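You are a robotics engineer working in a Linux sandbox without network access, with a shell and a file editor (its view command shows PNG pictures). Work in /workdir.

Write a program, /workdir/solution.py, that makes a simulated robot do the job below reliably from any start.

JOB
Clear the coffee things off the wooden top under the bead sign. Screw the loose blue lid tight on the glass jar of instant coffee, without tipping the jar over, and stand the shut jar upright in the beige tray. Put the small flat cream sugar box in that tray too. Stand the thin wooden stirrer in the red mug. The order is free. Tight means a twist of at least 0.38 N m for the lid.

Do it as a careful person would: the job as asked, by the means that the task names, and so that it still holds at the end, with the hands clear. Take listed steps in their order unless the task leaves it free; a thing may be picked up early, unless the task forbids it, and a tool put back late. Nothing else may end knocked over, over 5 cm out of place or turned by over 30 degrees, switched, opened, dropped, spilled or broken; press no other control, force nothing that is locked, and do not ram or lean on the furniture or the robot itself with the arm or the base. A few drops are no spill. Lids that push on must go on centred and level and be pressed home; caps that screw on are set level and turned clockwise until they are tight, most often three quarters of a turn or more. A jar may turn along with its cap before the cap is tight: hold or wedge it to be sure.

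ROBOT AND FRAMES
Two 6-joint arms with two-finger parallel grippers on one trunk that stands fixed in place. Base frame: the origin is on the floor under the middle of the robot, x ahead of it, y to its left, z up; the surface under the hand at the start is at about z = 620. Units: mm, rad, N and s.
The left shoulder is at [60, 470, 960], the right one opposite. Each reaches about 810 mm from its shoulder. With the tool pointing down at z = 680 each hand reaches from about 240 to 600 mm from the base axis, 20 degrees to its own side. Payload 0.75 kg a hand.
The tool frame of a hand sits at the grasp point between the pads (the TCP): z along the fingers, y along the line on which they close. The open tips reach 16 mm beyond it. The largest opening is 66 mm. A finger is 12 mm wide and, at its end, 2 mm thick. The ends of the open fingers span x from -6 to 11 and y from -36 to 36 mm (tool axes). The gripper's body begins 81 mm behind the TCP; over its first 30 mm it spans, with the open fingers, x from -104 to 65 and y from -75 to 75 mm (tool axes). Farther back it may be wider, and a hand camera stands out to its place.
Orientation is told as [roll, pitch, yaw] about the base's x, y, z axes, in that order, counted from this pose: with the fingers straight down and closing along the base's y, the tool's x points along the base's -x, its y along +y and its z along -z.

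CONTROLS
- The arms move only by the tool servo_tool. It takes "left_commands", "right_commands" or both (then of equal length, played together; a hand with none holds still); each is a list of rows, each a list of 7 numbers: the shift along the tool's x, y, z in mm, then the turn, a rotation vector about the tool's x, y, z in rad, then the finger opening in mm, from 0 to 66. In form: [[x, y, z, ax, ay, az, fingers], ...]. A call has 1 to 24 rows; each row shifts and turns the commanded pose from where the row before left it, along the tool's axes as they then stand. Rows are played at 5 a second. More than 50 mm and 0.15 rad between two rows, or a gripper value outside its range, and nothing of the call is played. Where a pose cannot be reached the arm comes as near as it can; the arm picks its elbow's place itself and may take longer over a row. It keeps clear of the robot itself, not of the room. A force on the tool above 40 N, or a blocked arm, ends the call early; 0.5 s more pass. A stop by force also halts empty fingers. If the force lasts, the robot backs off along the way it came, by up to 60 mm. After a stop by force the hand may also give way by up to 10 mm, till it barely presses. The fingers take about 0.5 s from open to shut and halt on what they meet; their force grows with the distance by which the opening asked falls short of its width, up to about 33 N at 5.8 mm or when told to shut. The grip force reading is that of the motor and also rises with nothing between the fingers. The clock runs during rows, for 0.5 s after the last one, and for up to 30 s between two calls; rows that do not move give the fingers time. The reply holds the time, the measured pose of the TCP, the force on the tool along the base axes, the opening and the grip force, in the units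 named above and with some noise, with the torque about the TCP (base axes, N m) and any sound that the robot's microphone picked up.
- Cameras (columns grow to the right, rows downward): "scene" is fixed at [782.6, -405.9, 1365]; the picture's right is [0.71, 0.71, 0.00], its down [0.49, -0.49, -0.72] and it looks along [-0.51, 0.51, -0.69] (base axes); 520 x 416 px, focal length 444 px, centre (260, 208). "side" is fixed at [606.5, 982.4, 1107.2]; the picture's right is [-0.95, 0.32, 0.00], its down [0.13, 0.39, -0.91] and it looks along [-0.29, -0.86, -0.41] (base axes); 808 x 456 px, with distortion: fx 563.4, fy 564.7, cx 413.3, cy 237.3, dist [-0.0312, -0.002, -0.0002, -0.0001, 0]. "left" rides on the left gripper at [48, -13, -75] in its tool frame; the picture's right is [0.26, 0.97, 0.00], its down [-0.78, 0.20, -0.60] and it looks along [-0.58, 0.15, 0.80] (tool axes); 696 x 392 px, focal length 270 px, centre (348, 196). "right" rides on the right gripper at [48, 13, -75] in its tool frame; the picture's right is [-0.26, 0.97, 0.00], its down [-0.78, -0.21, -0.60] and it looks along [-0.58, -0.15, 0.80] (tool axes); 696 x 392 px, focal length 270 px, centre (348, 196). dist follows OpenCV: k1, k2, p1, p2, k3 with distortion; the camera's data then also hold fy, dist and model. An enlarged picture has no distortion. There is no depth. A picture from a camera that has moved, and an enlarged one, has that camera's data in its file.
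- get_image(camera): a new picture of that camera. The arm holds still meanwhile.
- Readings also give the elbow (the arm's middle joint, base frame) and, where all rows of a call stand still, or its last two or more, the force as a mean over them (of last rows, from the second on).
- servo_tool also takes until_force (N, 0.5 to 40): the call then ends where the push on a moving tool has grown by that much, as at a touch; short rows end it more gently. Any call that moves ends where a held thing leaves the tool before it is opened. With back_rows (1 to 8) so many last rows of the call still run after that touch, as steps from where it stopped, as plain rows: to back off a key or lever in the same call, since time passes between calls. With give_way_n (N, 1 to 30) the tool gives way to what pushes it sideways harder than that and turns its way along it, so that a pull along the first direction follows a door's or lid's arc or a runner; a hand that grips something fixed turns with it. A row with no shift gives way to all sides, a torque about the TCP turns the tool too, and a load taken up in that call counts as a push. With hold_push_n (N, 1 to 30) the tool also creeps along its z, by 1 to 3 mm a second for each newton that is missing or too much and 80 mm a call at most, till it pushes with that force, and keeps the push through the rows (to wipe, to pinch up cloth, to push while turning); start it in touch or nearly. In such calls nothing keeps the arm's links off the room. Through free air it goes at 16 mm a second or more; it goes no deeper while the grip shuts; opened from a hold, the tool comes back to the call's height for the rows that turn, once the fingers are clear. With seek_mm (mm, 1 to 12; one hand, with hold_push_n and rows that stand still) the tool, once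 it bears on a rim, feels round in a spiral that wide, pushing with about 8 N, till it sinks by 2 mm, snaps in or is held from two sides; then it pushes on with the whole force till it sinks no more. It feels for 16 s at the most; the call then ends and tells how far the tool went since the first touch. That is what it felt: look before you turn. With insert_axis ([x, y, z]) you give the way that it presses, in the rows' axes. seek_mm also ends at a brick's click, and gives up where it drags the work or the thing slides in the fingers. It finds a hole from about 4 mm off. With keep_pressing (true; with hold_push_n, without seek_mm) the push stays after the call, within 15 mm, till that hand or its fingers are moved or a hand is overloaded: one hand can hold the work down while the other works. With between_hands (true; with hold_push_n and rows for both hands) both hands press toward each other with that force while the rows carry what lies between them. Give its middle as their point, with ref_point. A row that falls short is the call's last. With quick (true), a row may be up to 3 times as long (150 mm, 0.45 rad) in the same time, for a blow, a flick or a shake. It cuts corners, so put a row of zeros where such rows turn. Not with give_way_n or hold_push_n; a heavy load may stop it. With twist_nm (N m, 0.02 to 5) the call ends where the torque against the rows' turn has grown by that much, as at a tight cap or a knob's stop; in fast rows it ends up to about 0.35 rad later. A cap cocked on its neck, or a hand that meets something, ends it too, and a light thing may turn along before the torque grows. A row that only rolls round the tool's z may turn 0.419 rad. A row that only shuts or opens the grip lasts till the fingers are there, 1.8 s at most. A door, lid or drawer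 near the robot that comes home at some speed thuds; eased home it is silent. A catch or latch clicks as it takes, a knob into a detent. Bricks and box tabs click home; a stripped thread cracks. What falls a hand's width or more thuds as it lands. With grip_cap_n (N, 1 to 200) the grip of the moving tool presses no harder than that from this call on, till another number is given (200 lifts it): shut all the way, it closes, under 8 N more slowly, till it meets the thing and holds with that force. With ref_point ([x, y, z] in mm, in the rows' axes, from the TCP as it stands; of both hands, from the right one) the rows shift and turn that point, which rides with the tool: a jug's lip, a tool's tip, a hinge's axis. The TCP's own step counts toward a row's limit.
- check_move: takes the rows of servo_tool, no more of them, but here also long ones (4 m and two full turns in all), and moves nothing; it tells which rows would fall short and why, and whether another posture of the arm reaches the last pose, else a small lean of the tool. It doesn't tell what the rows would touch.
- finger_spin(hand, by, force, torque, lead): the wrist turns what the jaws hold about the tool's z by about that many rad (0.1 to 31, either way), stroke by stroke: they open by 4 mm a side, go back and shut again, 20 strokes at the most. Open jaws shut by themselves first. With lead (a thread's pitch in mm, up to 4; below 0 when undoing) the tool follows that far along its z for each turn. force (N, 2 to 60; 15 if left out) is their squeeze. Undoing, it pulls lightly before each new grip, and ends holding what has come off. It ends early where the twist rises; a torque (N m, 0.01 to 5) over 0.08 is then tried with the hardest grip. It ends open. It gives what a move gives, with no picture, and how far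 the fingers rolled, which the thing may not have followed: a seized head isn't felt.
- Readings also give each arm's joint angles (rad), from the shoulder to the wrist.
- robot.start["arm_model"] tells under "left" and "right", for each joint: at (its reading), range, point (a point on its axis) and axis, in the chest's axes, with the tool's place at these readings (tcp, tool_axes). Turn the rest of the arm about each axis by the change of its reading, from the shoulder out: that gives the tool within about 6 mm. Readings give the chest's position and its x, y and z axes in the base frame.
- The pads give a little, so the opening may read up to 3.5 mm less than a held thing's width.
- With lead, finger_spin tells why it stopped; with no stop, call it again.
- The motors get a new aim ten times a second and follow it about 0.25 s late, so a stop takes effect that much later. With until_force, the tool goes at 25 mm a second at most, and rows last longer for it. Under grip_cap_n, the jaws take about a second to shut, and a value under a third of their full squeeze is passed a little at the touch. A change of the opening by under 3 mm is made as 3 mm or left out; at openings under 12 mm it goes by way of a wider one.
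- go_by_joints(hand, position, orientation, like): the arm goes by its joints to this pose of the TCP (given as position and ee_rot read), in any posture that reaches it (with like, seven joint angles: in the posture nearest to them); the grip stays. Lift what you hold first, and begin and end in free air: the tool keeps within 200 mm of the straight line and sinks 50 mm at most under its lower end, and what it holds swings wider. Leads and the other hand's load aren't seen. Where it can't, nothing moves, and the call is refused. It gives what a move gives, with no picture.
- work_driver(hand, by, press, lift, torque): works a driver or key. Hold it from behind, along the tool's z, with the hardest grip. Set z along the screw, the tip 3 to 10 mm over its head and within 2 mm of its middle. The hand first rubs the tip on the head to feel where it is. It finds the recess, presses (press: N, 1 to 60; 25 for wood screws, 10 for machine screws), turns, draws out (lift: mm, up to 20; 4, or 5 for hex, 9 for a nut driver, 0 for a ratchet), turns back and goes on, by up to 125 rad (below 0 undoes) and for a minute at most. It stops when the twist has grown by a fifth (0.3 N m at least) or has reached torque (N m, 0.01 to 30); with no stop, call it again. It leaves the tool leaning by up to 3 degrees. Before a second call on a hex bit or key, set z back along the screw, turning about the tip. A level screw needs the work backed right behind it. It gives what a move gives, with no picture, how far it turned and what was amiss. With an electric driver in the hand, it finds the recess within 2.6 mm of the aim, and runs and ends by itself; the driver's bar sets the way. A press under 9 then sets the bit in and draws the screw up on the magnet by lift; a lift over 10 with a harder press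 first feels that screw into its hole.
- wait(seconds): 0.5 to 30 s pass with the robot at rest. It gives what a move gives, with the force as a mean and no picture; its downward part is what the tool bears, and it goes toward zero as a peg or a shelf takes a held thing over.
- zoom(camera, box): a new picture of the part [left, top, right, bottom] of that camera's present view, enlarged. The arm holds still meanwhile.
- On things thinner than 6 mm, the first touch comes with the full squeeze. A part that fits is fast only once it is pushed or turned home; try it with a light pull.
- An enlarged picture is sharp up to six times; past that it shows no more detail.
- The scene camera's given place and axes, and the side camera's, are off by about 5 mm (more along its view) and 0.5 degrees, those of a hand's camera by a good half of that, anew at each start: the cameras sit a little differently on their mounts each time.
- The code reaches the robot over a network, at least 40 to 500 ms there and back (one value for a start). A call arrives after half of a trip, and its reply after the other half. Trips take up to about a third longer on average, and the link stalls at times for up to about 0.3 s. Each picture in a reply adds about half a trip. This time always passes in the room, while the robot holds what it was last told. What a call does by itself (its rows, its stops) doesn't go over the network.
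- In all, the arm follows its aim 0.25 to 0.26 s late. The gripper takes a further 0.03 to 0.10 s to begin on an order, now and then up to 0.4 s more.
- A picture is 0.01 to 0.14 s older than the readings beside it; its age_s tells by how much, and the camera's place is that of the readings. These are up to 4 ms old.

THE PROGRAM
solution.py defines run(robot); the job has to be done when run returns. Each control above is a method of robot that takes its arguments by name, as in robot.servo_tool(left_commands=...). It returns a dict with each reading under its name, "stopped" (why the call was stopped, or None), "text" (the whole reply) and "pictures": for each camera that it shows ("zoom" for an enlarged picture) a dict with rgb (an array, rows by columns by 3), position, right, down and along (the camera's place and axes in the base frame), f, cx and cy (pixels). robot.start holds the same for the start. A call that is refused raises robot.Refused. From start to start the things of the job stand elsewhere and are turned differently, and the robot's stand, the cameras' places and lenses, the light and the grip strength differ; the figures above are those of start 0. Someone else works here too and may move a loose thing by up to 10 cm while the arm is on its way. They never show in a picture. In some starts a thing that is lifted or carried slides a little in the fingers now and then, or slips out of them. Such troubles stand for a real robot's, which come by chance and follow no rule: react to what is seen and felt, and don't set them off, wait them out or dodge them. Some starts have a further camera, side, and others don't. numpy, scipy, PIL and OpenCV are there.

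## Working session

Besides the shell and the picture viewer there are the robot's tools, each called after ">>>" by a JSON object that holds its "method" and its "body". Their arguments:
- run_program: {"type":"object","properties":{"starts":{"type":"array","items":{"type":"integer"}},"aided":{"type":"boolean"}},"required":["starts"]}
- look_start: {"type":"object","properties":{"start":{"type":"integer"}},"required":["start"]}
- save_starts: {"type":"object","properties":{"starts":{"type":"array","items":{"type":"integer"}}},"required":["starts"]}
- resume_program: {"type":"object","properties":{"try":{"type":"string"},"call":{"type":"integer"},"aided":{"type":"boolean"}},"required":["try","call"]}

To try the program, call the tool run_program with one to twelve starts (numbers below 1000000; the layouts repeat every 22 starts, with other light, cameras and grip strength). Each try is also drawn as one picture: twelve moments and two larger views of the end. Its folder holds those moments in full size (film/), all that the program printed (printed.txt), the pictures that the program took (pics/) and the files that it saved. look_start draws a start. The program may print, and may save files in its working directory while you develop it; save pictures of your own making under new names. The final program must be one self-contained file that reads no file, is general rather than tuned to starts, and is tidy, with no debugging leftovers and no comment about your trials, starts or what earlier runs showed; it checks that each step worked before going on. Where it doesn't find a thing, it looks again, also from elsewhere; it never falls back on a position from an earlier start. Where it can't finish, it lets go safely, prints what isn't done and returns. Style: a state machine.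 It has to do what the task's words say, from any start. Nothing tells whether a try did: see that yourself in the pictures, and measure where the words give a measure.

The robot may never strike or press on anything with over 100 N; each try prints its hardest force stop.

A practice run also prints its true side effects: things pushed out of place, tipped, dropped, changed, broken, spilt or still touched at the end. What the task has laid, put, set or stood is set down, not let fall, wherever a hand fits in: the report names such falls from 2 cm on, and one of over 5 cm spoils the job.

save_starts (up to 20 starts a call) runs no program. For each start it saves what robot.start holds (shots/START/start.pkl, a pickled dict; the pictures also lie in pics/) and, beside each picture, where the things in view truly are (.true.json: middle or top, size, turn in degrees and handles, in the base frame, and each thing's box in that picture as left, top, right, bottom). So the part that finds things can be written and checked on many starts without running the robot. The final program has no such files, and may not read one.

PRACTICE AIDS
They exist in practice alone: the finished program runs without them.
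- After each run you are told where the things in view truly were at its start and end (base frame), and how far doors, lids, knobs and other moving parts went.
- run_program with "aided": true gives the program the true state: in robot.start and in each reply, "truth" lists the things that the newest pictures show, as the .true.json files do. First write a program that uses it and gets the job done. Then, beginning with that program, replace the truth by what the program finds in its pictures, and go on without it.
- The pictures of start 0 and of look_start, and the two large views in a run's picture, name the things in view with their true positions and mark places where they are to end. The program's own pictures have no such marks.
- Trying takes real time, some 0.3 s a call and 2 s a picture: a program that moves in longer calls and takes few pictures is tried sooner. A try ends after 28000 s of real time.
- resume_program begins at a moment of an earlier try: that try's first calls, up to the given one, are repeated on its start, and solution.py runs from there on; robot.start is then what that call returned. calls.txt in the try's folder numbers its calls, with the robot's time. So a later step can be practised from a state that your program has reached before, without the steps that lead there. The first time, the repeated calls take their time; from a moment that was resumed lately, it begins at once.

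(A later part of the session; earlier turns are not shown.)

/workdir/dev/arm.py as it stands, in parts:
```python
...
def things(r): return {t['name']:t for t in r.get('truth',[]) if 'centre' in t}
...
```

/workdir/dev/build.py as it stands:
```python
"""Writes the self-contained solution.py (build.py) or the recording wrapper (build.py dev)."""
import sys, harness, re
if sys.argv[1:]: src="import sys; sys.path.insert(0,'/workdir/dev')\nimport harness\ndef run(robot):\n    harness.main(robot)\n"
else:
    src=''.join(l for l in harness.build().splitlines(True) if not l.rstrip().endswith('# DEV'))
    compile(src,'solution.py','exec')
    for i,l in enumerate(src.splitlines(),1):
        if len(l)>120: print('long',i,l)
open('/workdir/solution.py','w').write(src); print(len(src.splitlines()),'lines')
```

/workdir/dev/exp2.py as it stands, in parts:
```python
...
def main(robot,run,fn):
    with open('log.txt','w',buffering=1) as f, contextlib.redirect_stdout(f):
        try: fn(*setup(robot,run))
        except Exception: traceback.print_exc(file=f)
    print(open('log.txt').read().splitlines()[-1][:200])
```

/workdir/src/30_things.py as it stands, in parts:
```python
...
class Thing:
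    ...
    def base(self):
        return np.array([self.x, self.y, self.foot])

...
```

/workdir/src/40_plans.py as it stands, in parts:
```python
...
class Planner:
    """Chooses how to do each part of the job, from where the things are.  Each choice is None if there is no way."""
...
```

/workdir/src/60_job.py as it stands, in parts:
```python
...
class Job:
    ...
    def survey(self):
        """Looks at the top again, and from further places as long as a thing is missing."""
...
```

```bash
cd /workdir; cat src/60_job.py
```

```text
# ----------------------------------------------------------------------------------------------- state machine

MAX_DEV = 5  # DEV
class Job:
    """The state machine.  Each state is a method that returns the next state, or None at the end."""
    TRIES = 12                          # for each kind of step
    SETBACKS = 25                       # in all

    def __init__(self, robot):
        self.link = Link(robot)
        self.hands = Hands(self.link)
        self.things = {}
        self.top = None                 # the cells of the wooden top, known once the arms are calibrated
        self.tight = False
        self.set_down = set()           # the things that were last let go at rest, not in a slip
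        self.plan = None
        self.tries = Counter()

    def run(self):
        state = self.calibrate
        while state:
            try:
                state = state()
            except Setback as setback:
                print(f"Setback: {setback}.")
                self.tries[Setback] += 1
                if self.tries[Setback] > MAX_DEV: return  # DEV
                state = self.recover if self.tries[Setback] <= self.SETBACKS else self.give_up

    def photograph(self, views):
        shots = []
        for number, view in enumerate(views):
            for arm in self.link.arms:
                if number == 0:
                    arm.jump(view_pose(arm, view))
                arm.line(view_pose(arm, view), rest=1)
            shots += [arm.shoot() for arm in self.link.arms]
        return shots

    def recognise(self, shots):
        """Finds the things in the shots and tells whether it found them all."""
        free = self.top.copy()
        tray, mug = locate(TRAY, shots, free), locate(MUG, shots, free)
        found = [tray, mug, mug and find_handle(mug, shots), *self.jar_and_lid(shots, free, tray),
                 locate(BOX, shots, free, tray)]
        if mug and holds_stirrer(mug, shots):
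            found.append(STIRRER.at(mug.base, foot=MUG_FLOOR))
        else:
            found.append(tray and locate(STIRRER, shots, free & (tray.outside(GRID) > 35) & (GRID[..., 0] < 715)))
        self.things = self.hands.things = {thing.name: thing for thing in found if thing}
        return all(found)

    def jar_and_lid(self, shots, free, tray):
        """The shut jar, upright or fallen, or else the open jar and its lid."""
        before = free.copy()
        jar = find_jar(shots, free, tray)
        lid = jar and find_lid_on(jar, shots)
        if lid and jar.foot + 130 < lid.foot < jar.foot + 149:
            return [SHUT_JAR.at(lid.base, foot=jar.foot)]
        if self.tight:
            free |= before
            return find_fallen(shots, free, tray)
        return [jar and by_its_rim(jar, shots), lid or find_lid(shots, free, tray)]

    def is_stowed(self, thing, foot):
        return thing.name in self.set_down and thing.name in self.things and self.things[thing.name].foot == foot

    def undone(self):
        """The parts of the job that the last look did not show to be done."""
        parts = {"screw the lid tight": self.tight,
                 "stand the jar in the tray": self.is_stowed(JAR, TRAY_FLOOR),
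                 "put the sugar box in the tray": self.is_stowed(BOX, TRAY_FLOOR),
                 "stand the stirrer in the mug": self.is_stowed(STIRRER, MUG_FLOOR)}
        return [part for part, done in parts.items() if not done]

    def choices(self):
        """The kinds of step that are due, each with a margin to plan it with, the most welcome first."""
        things = self.things
        if not {JAR.name, MUG.name, TRAY.name} <= set(things):
            return
        box_due = BOX.name in things and not self.is_stowed(BOX, TRAY_FLOOR)
        shut = things[JAR.name].height == SHUT_JAR.height
        if things[JAR.name].tilt:
            yield from itertools.product([Planner.jar_upright], MARGINS)
        if {UPTURNED_LID.name, LID_ON_EDGE.name} & set(things):
            yield from itertools.product([Planner.lid_over], MARGINS)
        if box_due:
            yield from itertools.product([Planner.box_to_tray], MARGINS[:2])
        if not (shut and self.tight) and (shut or LID.name in things):
            yield from itertools.product([Planner.lid_to_jar], MARGINS)
        elif shut and not self.is_stowed(JAR, TRAY_FLOOR):
            yield from itertools.product([Planner.jar_to_tray], MARGINS)
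        if box_due:
            yield from itertools.product([Planner.box_relay, Planner.box_to_tray, Planner.box_drag], MARGINS)
        if STIRRER.name in things and things[STIRRER.name].foot != MUG_FLOOR:
            yield from itertools.product([Planner.stirrer_to_mug], MARGINS)

    # The states

    def calibrate(self):
        shots = self.photograph(VIEWS)
        for arm in self.link.arms:
            learn_look(arm.eye, [shot for shot in shots if shot.eye is arm.eye])
        if Calibration(self.link.arms, shots).apply() < 0.6:
            raise Setback("the pictures do not fit together")
        self.top = find_top(shots)
        return self.decide if self.recognise(shots) else self.survey

    def survey(self):
        """Looks at the top again, and from further places as long as a thing is missing."""
        shots = []
        for views in (VIEWS[:4], VIEWS[4:]):
            shots += self.photograph(views)
            if self.recognise(shots):
                break
        return self.decide

    def decide(self):
        for arm in self.link.arms:
            arm.go(REST[arm.side])
        for step, margin in self.choices():
            self.plan = self.tries[step] < self.TRIES and step(Planner(self.link, self.things, margin))
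            if self.plan:
                print("STEP", self.link.reply["time_s"], step.__name__, margin, type(self.plan).__name__, self.plan.pick.round(2), *([self.plan.arm.side, self.plan.thing.name, self.plan.lift, self.plan.place.round(2)] if isinstance(self.plan, Transfer) else []))  # DEV
                self.tries[step] += 1
                states = {Capping: self.cap, Tightening: self.tighten, Dragging: self.drag}
                return states.get(type(self.plan), self.transfer)
        return self.finish

    def transfer(self):
        self.set_down.discard(self.plan.thing.name)
        self.hands.transfer(self.plan)
        self.set_down.add(self.plan.thing.name)
        return self.survey

    def drag(self):
        self.hands.drag(self.plan)
        return self.survey

    def cap(self):
        self.tight = False
        self.hands.cap(self.plan)
        return self.survey

    def tighten(self):
        self.hands.tighten(self.plan)
        self.tight = True
        return self.survey

    def recover(self):
        self.hands.let_go()
        return self.calibrate if self.top is None else self.survey

    def give_up(self):
        with contextlib.suppress(Setback):
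            self.hands.let_go()
        return self.finish

    def finish(self):
        undone = self.undone()
        print("Not done: " + "; ".join(undone) + "." if undone else "The job is done.")


def run(robot):
    Job(robot).run()
```

```bash
cd /workdir; grep -n "def tighten" -A62 src/50_skills.py; echo; grep -n "TIGHT" src/*.py; echo; head -3 runs/070_start128/calls.txt | cut -c1-300; grep -c . runs/070_start128/calls.txt; grep -i "twist" runs/070_start128/calls.txt | cut -c1-260 | tail -5
```

```text
312:    def tighten(self, plan):
313-        """Holds the lid, wedges the jar with the other hand and turns the lid till the twist says that it is tight."""
314-        gate, near, _, _ = way_to_wedge(self.right.chain, self.things[JAR.name])
315-        self.right.go(gate)
316-        jar, pick = self.take(self.left, self.things[JAR.name], plan.pick)
317-        try:
318-            self.straddle(jar)
319-            self.twist(jar, pick)
320-        finally:
321-            self.left.press([self.left.pose()], 0)
322-            self.right.load, stance = 0.0, self.right.stance()
323-            self.right.move(shifted(stance, -45 * self.right.chain.forward_of(stance)), step=6, free=False)
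324-            self.right.move(near, gate, step=20)
325-        self.withdraw(self.right)
326-        self.withdraw(self.left)
327-
328-    def straddle(self, jar):
329-        """Brings the right hand's open fingers astride the jar's neck."""
330-        arm = self.right
331-        _, near, entry, astride = way_to_wedge(arm.chain, jar)
332-        forward = arm.chain.forward_of(astride)
333-        arm.move(near, entry, step=15, rest=1)
334-        across = np.cross(UP, forward)
335-        astride = shifted(astride, across * (across @ (self.look_at(jar, [arm.shoot()], 6, SHIFTS).base - jar.base)))
336-        close = shifted(astride, -30 * forward)
337-        arm.move(close, step=7)
338-        arm.settle(arm.chain.pose_of(close))
339-        arm.move(astride, step=5, free=False)
340-        print("   astride", (arm.stance() - astride).round(1), arm.reading("force"))  # DEV
341-        if apart(arm.stance(), astride) > 5:
342-            raise Setback("the fingers did not get astride the jar")
343-
344-    def twist(self, jar, pick):
345-        """Wedges the right hand's fingers down on the jar's shoulder and turns the lid till it has stopped thrice."""
346-        left, right, stops = self.left, self.right, 0
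347-        while stops < 3:
348-            if pick[4] - left.stance()[4] > (0.95 if stops else 0.7):
349-                raise Setback("the lid is not tight yet")
350-            start = left.pose()
351-            turn = [turned(start, jar.base, -0.02 * row) for row in range(1, 11 if stops else 25)]
352-            stopped = (left.press([start] * 3, (6, 12, 18)) or right.press([right.pose()] * 2, (4, 8))
353-                       or right.press([right.pose()] * 2, (10, 12), rest=1))
354-            print("   wedged", right.stance()[2].round(1), right.reading("force"), stopped)  # DEV
355-            if not stopped and abs(right.stance()[2] - jar.foot - 138) > 7:
356-                raise Setback("the fingers do not bear on the jar's shoulder")
357-            stopped = stopped or left.press(turn, 18, twist_nm=TIGHT)
358-            print("   twist %.3f" % (pick[4] - left.stance()[4]), left.reading("ft_torque"), (stopped or "")[:50])  # DEV
359-            if stopped and "torque" not in stopped:
360-                raise Setback(f"tightening was stopped: {stopped}")
361-            stops = stops + 1 if stopped else 0

src/50_skills.py:6:TIGHT = 0.58                        # N m; the twist to reach, well over the 0.38 asked for
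src/50_skills.py:357:            stopped = stopped or left.press(turn, 18, twist_nm=TIGHT)

1 1.1 s go_by_joints
2 2.1 s servo_tool
3 3.4 s go_by_joints
379
```

```bash
cd /workdir; cat dev/e_drag.py; echo ------; cat dev/exp2.py; echo ------; grep -n "def drag" -A40 src/50_skills.py; grep -n "def box_drag" -A45 src/40_plans.py
```

```text
"""resume 066_start126 after the second survey: drag the box, then go on with it"""
import exp2, numpy as np, unrec, contextlib, io, cv2
M=exp2.M
def fn(J,rob):
    J.survey()
    for a in J.link.arms: a.go(M.REST[a.side])
    for m in M.MARGINS:
        J.plan=M.Planner(J.link,J.things,m).box_drag()
        if J.plan: break
    print('plan',m,J.plan.arm.side,J.plan.pick.round(2),J.plan.place.round(2),-J.things['sugar box'].outside(J.plan.pick))
    J.drag(); J.survey()
    b=J.things['sugar box']; print('after drag',b.base.round(),round(b.yaw,2))
def run(robot): exp2.main(robot,'066_start126',fn)
------
"""Experiments resumed from a run of which only the pictures were kept."""
import sys; sys.path.insert(0,'/workdir/dev')
import unrec, harness, numpy as np, cv2, contextlib, traceback, pickle
M=unrec.M
def setup(robot,run):
    u=unrec.U(run); J=u.job(); rob=harness.Robot(robot); J.link.robot,J.link.reply=rob,rob.start
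    for a in J.link.arms:
        a.command=a.read_pose(); a.opening=0.0 if a.reading('grip_force')>3 else 66.0
    return J,rob
def main(robot,run,fn):
    with open('log.txt','w',buffering=1) as f, contextlib.redirect_stdout(f):
        try: fn(*setup(robot,run))
        except Exception: traceback.print_exc(file=f)
    print(open('log.txt').read().splitlines()[-1][:200])
------
197:    def drag(self, plan):
198-        """Presses the shut fingertips lightly on a thing and draws it along."""
199-        arm = plan.arm
200-        _, touch = self.approach(arm, plan.thing, plan.pick)
201-        arm.grip(0)
202-        arm.settle(arm.chain.pose_of(raised(touch, 6)))
203-        arm.move(touch, step=3, free=False)
204-        stopped = arm.press([arm.chain.pose_of(touch)] * 3, (2, 4, 6))
205-        if stopped:
206-            raise Setback(f"the {arm.side} arm was stopped: {stopped}")
207-        arm.move(plan.place, step=5, free=False)
208-        arm.load = 0.0
209-        arm.move(raised(plan.place, 20), step=10, free=False)
210-        self.withdraw(arm)
211-
212-    def let_go(self):
213-        """Puts back what is still held, and brings both hands to rest."""
214-        plan, self.borne = self.borne, None
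215-        if plan:
216-            plan.arm.grip(0, plan.thing.grip.force)
217-        if plan and self.holds(plan.arm, plan.thing):
218-            level = plan.pick[2] + plan.lift
219-            if apart(plan.arm.stance(), plan.place) > 10:
220-                level += self.sag(plan.arm, plan.thing)
221-            self.lift(plan.arm, plan.thing, level)
222-            self.bring(plan, level)
223-            self.set_down(plan.arm, plan.thing, plan.place)
224-        for arm in (self.right, self.left):
225-            self.withdraw(arm)
226-
227-    # The lid
228-
229-    @staticmethod
230-    def roll(arm, stances):
231-        """Presses the tipped lid lightly on the table and rolls it over."""
232-        arm.move(raised(stances[0], 8), step=15)
233-        arm.settle(arm.chain.pose_of(raised(stances[0], 8)), tolerance=1.5, tries=3)
234-        arm.move(*(raised(stance, -5) for stance in stances), step=4, rest=2, free=False)
235-
236-    def cap(self, plan):
237-        """Takes the lid, hooks it over the jar's rim and runs it down the thread."""
258:    def box_drag(self):
259-        """Draws the box closer, by a corner of its top, when it lies too far off for a grasp."""
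260-        box, corners = self.things[BOX.name], list(itertools.product((1, -1), repeat=2))
261-        insets = (12, 9, 7) if self.room.margin > MARGINS[-1] else (12, 9, 7, 5)
262-        for inset, arm, swing, lean, corner in itertools.product(insets, (self.left, self.right), SWINGS[:7],
263-                                                                 (0.35, 0.5, 0.6, 0.65), corners):
264-            inner = np.add(box.half, box.radius - inset) * corner
265-            touch = np.array([*(box.top + box.axes @ [*inner, 0]), lean, swing])
266-            touch = shifted(touch, -arm.chain.pose_of(touch)[1] @ TIP)
267-            if not self.room.can_grasp(arm, box, touch):
268-                continue
269-            for length, aside in itertools.product((90, 50), SWINGS[:5]):
270-                pull = -length * heading(arm.chain.azimuth(touch) + aside)
271-                target = box.at(box.base + pull)
272-                plan = Dragging(arm, box, touch, 0.0, touch + [*pull, -length / 300, 0], target)
273-                if self.room.has_space(target) and self.room.can_do(plan):
274-                    return plan
275-        return None
276-
277-    def suits_capping(self, jar, margin):
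278-        """Whether the left hand can turn a lid on the jar at this place while the right one wedges it."""
279-        way = way_to_wedge(self.right.chain, jar)
280-        shoulder_angle = self.right.chain.inverse(self.right.chain.pose_of(way[-1]))[1]
281-        return (jar.foot == TABLE and apart(jar.base, self.left.chain.shoulder) < 540 - margin
282-                and shoulder_angle < 1.11 - margin / 800
283-                and Room(self.room.things, margin).without(JAR, LID).admits(self.right, way))
284-
285-    def lid_grasp(self, room=None, lid=None):
286-        """The stance in which the left hand takes the lid upright."""
287-        lid, room = lid or self.things[LID.name], room or self.room
288-        return next((room.without(JAR) if lid.foot > TRAY_FLOOR else room).grasps(self.left, lid, 0.0), None)
289-
290-    def lid_relay(self, room=None):
291-        """Brings the lid to where the left hand can take it upright."""
292-        lid, room = self.things[LID.name], room or self.room
293-        spots = [spot for spot in room.spots(lid, lid.base) if self.is_handy(spot)
294-                 and apart(spot.base, lid.base) > 10 and self.lid_grasp(room, spot) is not None]
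295-        plans = [room.transfer(arm, lid, middle_grasps(lid), spots) for arm in (self.left, self.right)]
296-        return min(filter(None, plans), key=lambda plan: plan.lift / 100 + plan.pick[3], default=None)
297-
298-    def lid_over(self):
299-        """Rolls the fallen lid upright, or else brings it nearer to where the right hand has room for that."""
300-        lid = self.things.get(UPTURNED_LID.name) or self.things[LID_ON_EDGE.name]
301-        spots = [LID.at(spot.base) for spot in self.room.spots(replace(lid, radius=45), lid.base)]
302-        room = self.room.without(lid)
303-        for arm, (pick, lean) in ((arm, way) for arm in (self.right, self.left) for way in tippings(arm.chain, lid)):
```

```bash
cd /workdir; cat > dev/e_drag.py <<'E'
"""resume 066_start126 after the second survey: drag the box, then let the state machine finish the job"""
import exp2, numpy as np
M=exp2.M
def fn(J,rob):
    J.survey()
    choices=J.choices
    def drag_first():
        if not J.tries[M.Planner.box_drag]:
            yield from ((M.Planner.box_drag,m) for m in M.MARGINS)
        yield from choices()
    J.choices=drag_first
    print('box',J.things['sugar box'].base.round(),'mug',J.things['mug'].base.round())
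    J.calibrate=J.decide
    J.run()
def run(robot): exp2.main(robot,'066_start126',fn)
E
sed -n 1,30p dev/unrec.py | cut -c1-160
cat > solution.py <<'E'
import sys; sys.path.insert(0,'/workdir/dev')
import e_drag
def run(robot): e_drag.run(robot)
E
```

```text
"""Rebuilds a run from its pictures alone: calibration, surveys and the close looks that followed them."""
import sys; sys.path.insert(0,'/workdir/dev')
import harness, numpy as np, pickle, os, glob, json, cv2, io, contextlib, dataclasses
np.set_printoptions(precision=2,suppress=True,linewidth=200); cv2.setNumThreads(1)
M=harness.load()
START=pickle.load(open('/workdir/shots/0/start.pkl','rb'))
class Fake:
    start=START
def pic(f,rgb=True):
    d={k:np.array(v) if isinstance(v,list) else v for k,v in json.load(open(f)).items()}
    d['rgb']=cv2.imread(f[:-4]+'png')[...,::-1].copy() if rgb else None; return d
class U:
    def __init__(s,run):
        s.run=run; s.dir=f'/workdir/runs/{run}'; s.link=M.Link(Fake)
        s.files=sorted((int(os.path.basename(f).split('_')[0]),f) for f in glob.glob(s.dir+'/pics/*_left.json')+glob.glob(s.dir+'/pics/*_right.json'))
        s.files=dict(x for x in s.files if x[0]>0); s.ns=list(s.files)
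        first=[s.shot(n) for n in s.ns[:16]]
        for arm in s.link.arms: M.learn_look(arm.eye,[x for x in first if x.eye is arm.eye])
        f=s.dir+'/cal.pkl'
        if not os.path.exists(f):
            C=M.Calibration(s.link.arms,first); C.apply(); pickle.dump(C.unknowns,open(f,'wb'))
        for arm,p in zip(s.link.arms,pickle.load(open(f,'rb')).reshape(2,-1)): arm.chain,arm.eye.error=M.Chain(arm.side,p[:11]),p[11:]
        s.first=first
    def shot(s,n,rgb=True):
        f=s.files[n]; return M.Shot(getattr(s.link,f[:-5].split('_')[-1]).eye,pic(f,rgb))
    def pose(s,n):
        sh=s.shot(n,False); return sh.eye.arm.chain.forward(sh.joints)
    def groups(s):
        out=[]
        for n in s.ns:
```

>>> {"method": "resume_program", "body": {"try": "066_start126", "call": 74}}

```text
start 126: the program ran to its end; ended at 695 s after 469 calls; force stops 0; side effects: none; picture: runs/071_start126/film.png
truly, at the start (base frame, mm): coffee jar middle [305.0, 74.0, 701.0], turned -9.0 degrees; wooden stirrer middle [296.0, -305.0, 622.0], turned -46.0 degrees; staff mug0 top [498.0, -151.0, 626.0], turned 32.0 degrees; finished work tray top [392.0, 359.0, 622.0], turned 113.0 degrees; sugar box middle [459.0, 55.0, 626.0], turned 98.0 degrees; finished work tray middle [392.0, 359.0, 640.0], turned 113.0 degrees; lid middle [310.0, -40.0, 633.0], turned -90.0 degrees; button middle [787.0, 327.0, 853.0], turned -105.0 degrees; star charm middle [785.0, 265.0, 853.0], turned 148.0 degrees; button middle [787.0, 361.0, 853.0], turned 131.0 degrees; star charm middle [787.0, 229.0, 853.0], turned -88.0 degrees; round bead middle [787.0, 327.0, 787.0], turned -173.0 degrees; round bead middle [787.0, 424.0, 860.0], turned -122.0 degrees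; round bead middle [787.0, 167.0, 860.0], turned 165.0 degrees; button middle [787.0, 264.0, 780.0], turned 80.0 degrees; round bead middle [787.0, 361.0, 787.0], turned 63.0 degrees
truly, at the end (base frame, mm): coffee jar middle [371.0, 410.0, 705.0], turned 21.0 degrees; wooden stirrer middle [502.0, -145.0, 680.0], turned 38.0 degrees; staff mug0 top [498.0, -151.0, 626.0], turned 32.0 degrees; finished work tray top [392.0, 359.0, 622.0], turned 113.0 degrees; sugar box middle [441.0, 318.0, 630.0], turned 28.0 degrees; lid middle [371.0, 410.0, 777.0], turned 142.0 degrees; finished work tray middle [392.0, 359.0, 640.0], turned 113.0 degrees; mug middle [514.0, -141.0, 668.0], turned 32.0 degrees; capsule machine crank middle [580.0, -630.0, 901.0], turned to 0.0 degrees (shut 0.0, open 1110.0); hopper capsule middle [649.0, -570.0, 1065.0], turned -91.0 degrees
truly, parts that move: capsule machine crank turns from 0 (shut) to 1110 (open) degrees: 0 at the start, 0 to 0 on the way, 0 at the end; top plan chest drawer slides from 0 (shut) to 613 (open) mm: 0 at the start, 0 to 0 on the way, 0 at the end; second plan chest drawer slides from 0 (shut) to 613 (open) mm: -0 at the start, -0 to -0 on the way, -0 at the end; third plan chest drawer slides from 0 (shut) to 613 (open) mm: 0 at the start, 0 to 0 on the way, 0 at the end; top third small parts cabinet drawer slides from 0 (shut) to 125 (open) mm: 0 at the start, 0 to 0 on the way, 0 at the end; top right small parts cabinet drawer slides from 0 (shut) to 125 (open) mm: 0 at the start, 0 to 0 on the way, 0 at the end; top second small parts cabinet drawer slides from 0 (shut) to 125 (open) mm: 0 at the start, 0 to 0 on the way, 0 at the end; second third small parts cabinet drawer slides from 0 (shut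) to 125 (open) mm: 0 at the start, 0 to 0 on the way, 0 at the end
The job is done.
```

```bash
cd /workdir; python3 dev/build.py; cmp solution.py dev/solution_069.py && cmp solution.py runs/070_start139/solution.py && echo "identical to the file run in batch 070"; echo; cut -c1-170 runs/071_start126/log.txt | grep -E "^box|STEP|Setback|wedged|twist|done|Trace|Error"; echo; echo "--- imports / file access / leftovers"; grep -nE "^(import|from) " solution.py; grep -nE "open\(|pickle|imread|imwrite|truth|DEV|/workdir|np\.load|json" solution.py; grep -n "print(" solution.py
```

```text
1792 lines
identical to the file run in batch 070

box [533. -13. 620.] mug [ 498. -154.  620.]
STEP 140.1 box_drag 12.0 Dragging [510.21  -1.22 642.22   0.65   0.  ] right sugar box 0.0 [420.3   -5.43 642.22   0.35   0.  ]
STEP 205.7 lid_to_jar 24.0 Transfer [304.62  73.42 772.     0.     0.  ] left jar 18 [380. 110. 772.   0.   0.]
STEP 268.5 lid_to_jar 24.0 Transfer [308.31 -41.36 634.5    0.     0.38] right lid 18 [305.     5.   634.5    0.     0.76]
STEP 324.3 lid_to_jar 24.0 Capping [304.42   8.76 634.5    0.     1.14]
STEP 408.8 lid_to_jar 24.0 Tightening [377.41 114.78 776.     0.     1.27]
   wedged 756.1 [-3.6 -5.5 18.4] None
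   twist 0.266 [-0.49  0.05 -0.01] stopped in row 19 (left hand): the torque grew by 
   wedged 756.1 [ 4.   4.7 11.9] None
   twist 0.267 [-0.23 -0.05  0.06] stopped in row 4 (left hand): the torque grew by t
   wedged 756.2 [ 3.9  5.5 10.2] None
   twist 0.279 [-0.06  0.07  0.04] stopped in row 4 (left hand): the torque grew by t
STEP 506.3 jar_to_tray 24.0 Transfer [378.63 113.7  763.     0.     0.  ] left jar 70 [371.92 408.82 767.     0.     0.  ]
STEP 567.8 box_to_tray 12.0 Transfer [441.33 -21.32 629.5    0.6   -0.41] left sugar box 58 [441.37 316.35 633.5    0.6   -2.28]
STEP 627.3 stirrer_to_mug 24.0 Hanging [ 328.53 -344.07  626.5    -0.35   -1.25] right stirrer 300 [ 505.15 -149.03  746.15    1.1     0.  ]
The job is done.

--- imports / file access / leftovers
7:import contextlib
8:import itertools
9:from collections import Counter
10:from dataclasses import dataclass, replace
11:from functools import cached_property
13:import cv2
14:import numpy as np
15:from scipy.spatial.transform import Rotation
836:    """How unevenly lit the lid's top is in the shots that face it: much if it is in truth the mouth."""
1654:                print(f"Setback: {setback}.")
1788:        print("Not done: " + "; ".join(undone) + "." if undone else "The job is done.")
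```

View /workdir/runs/071_start126/film.png

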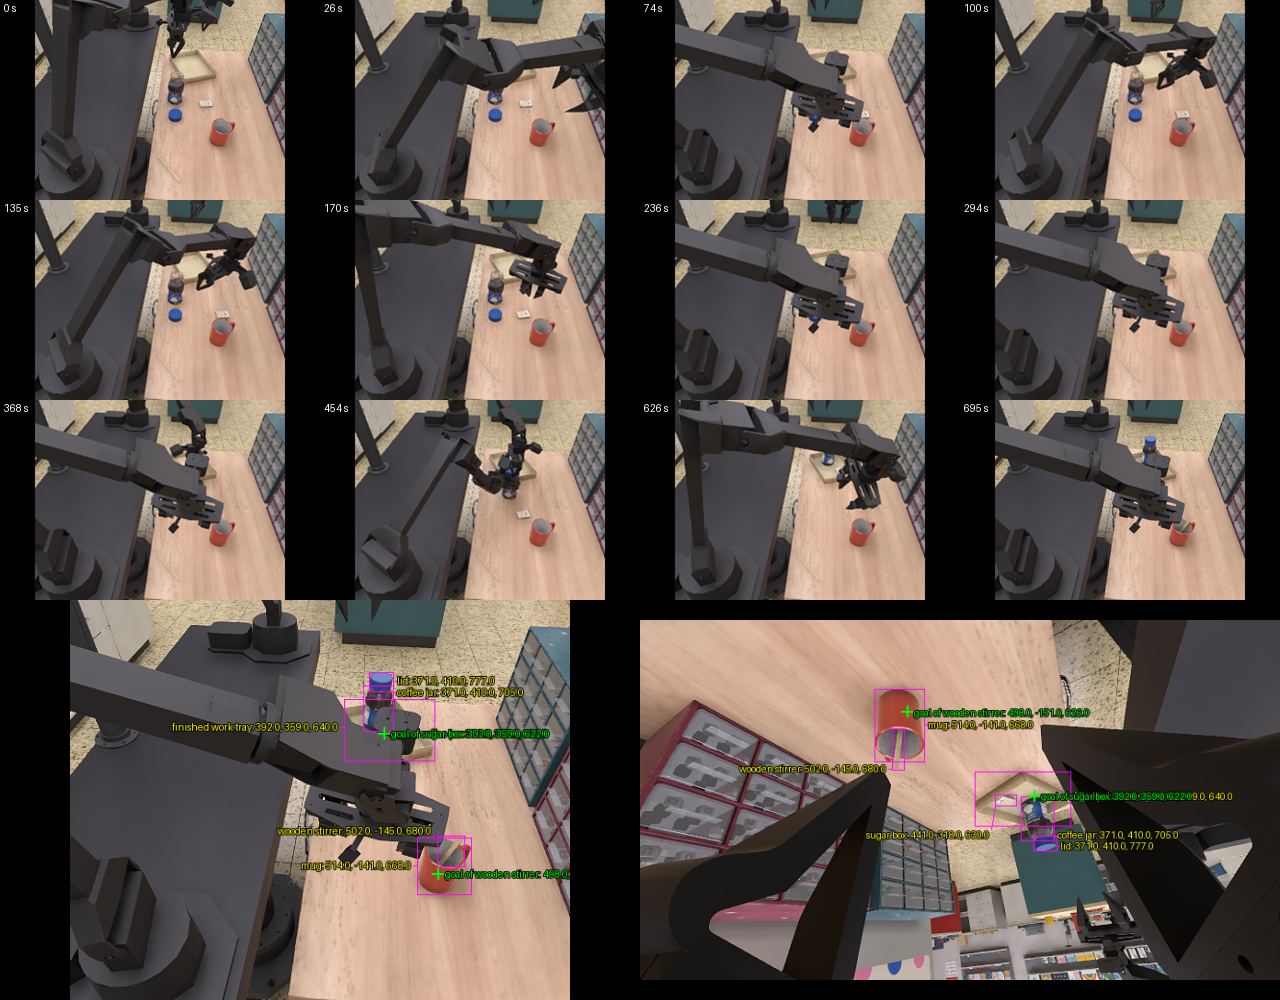

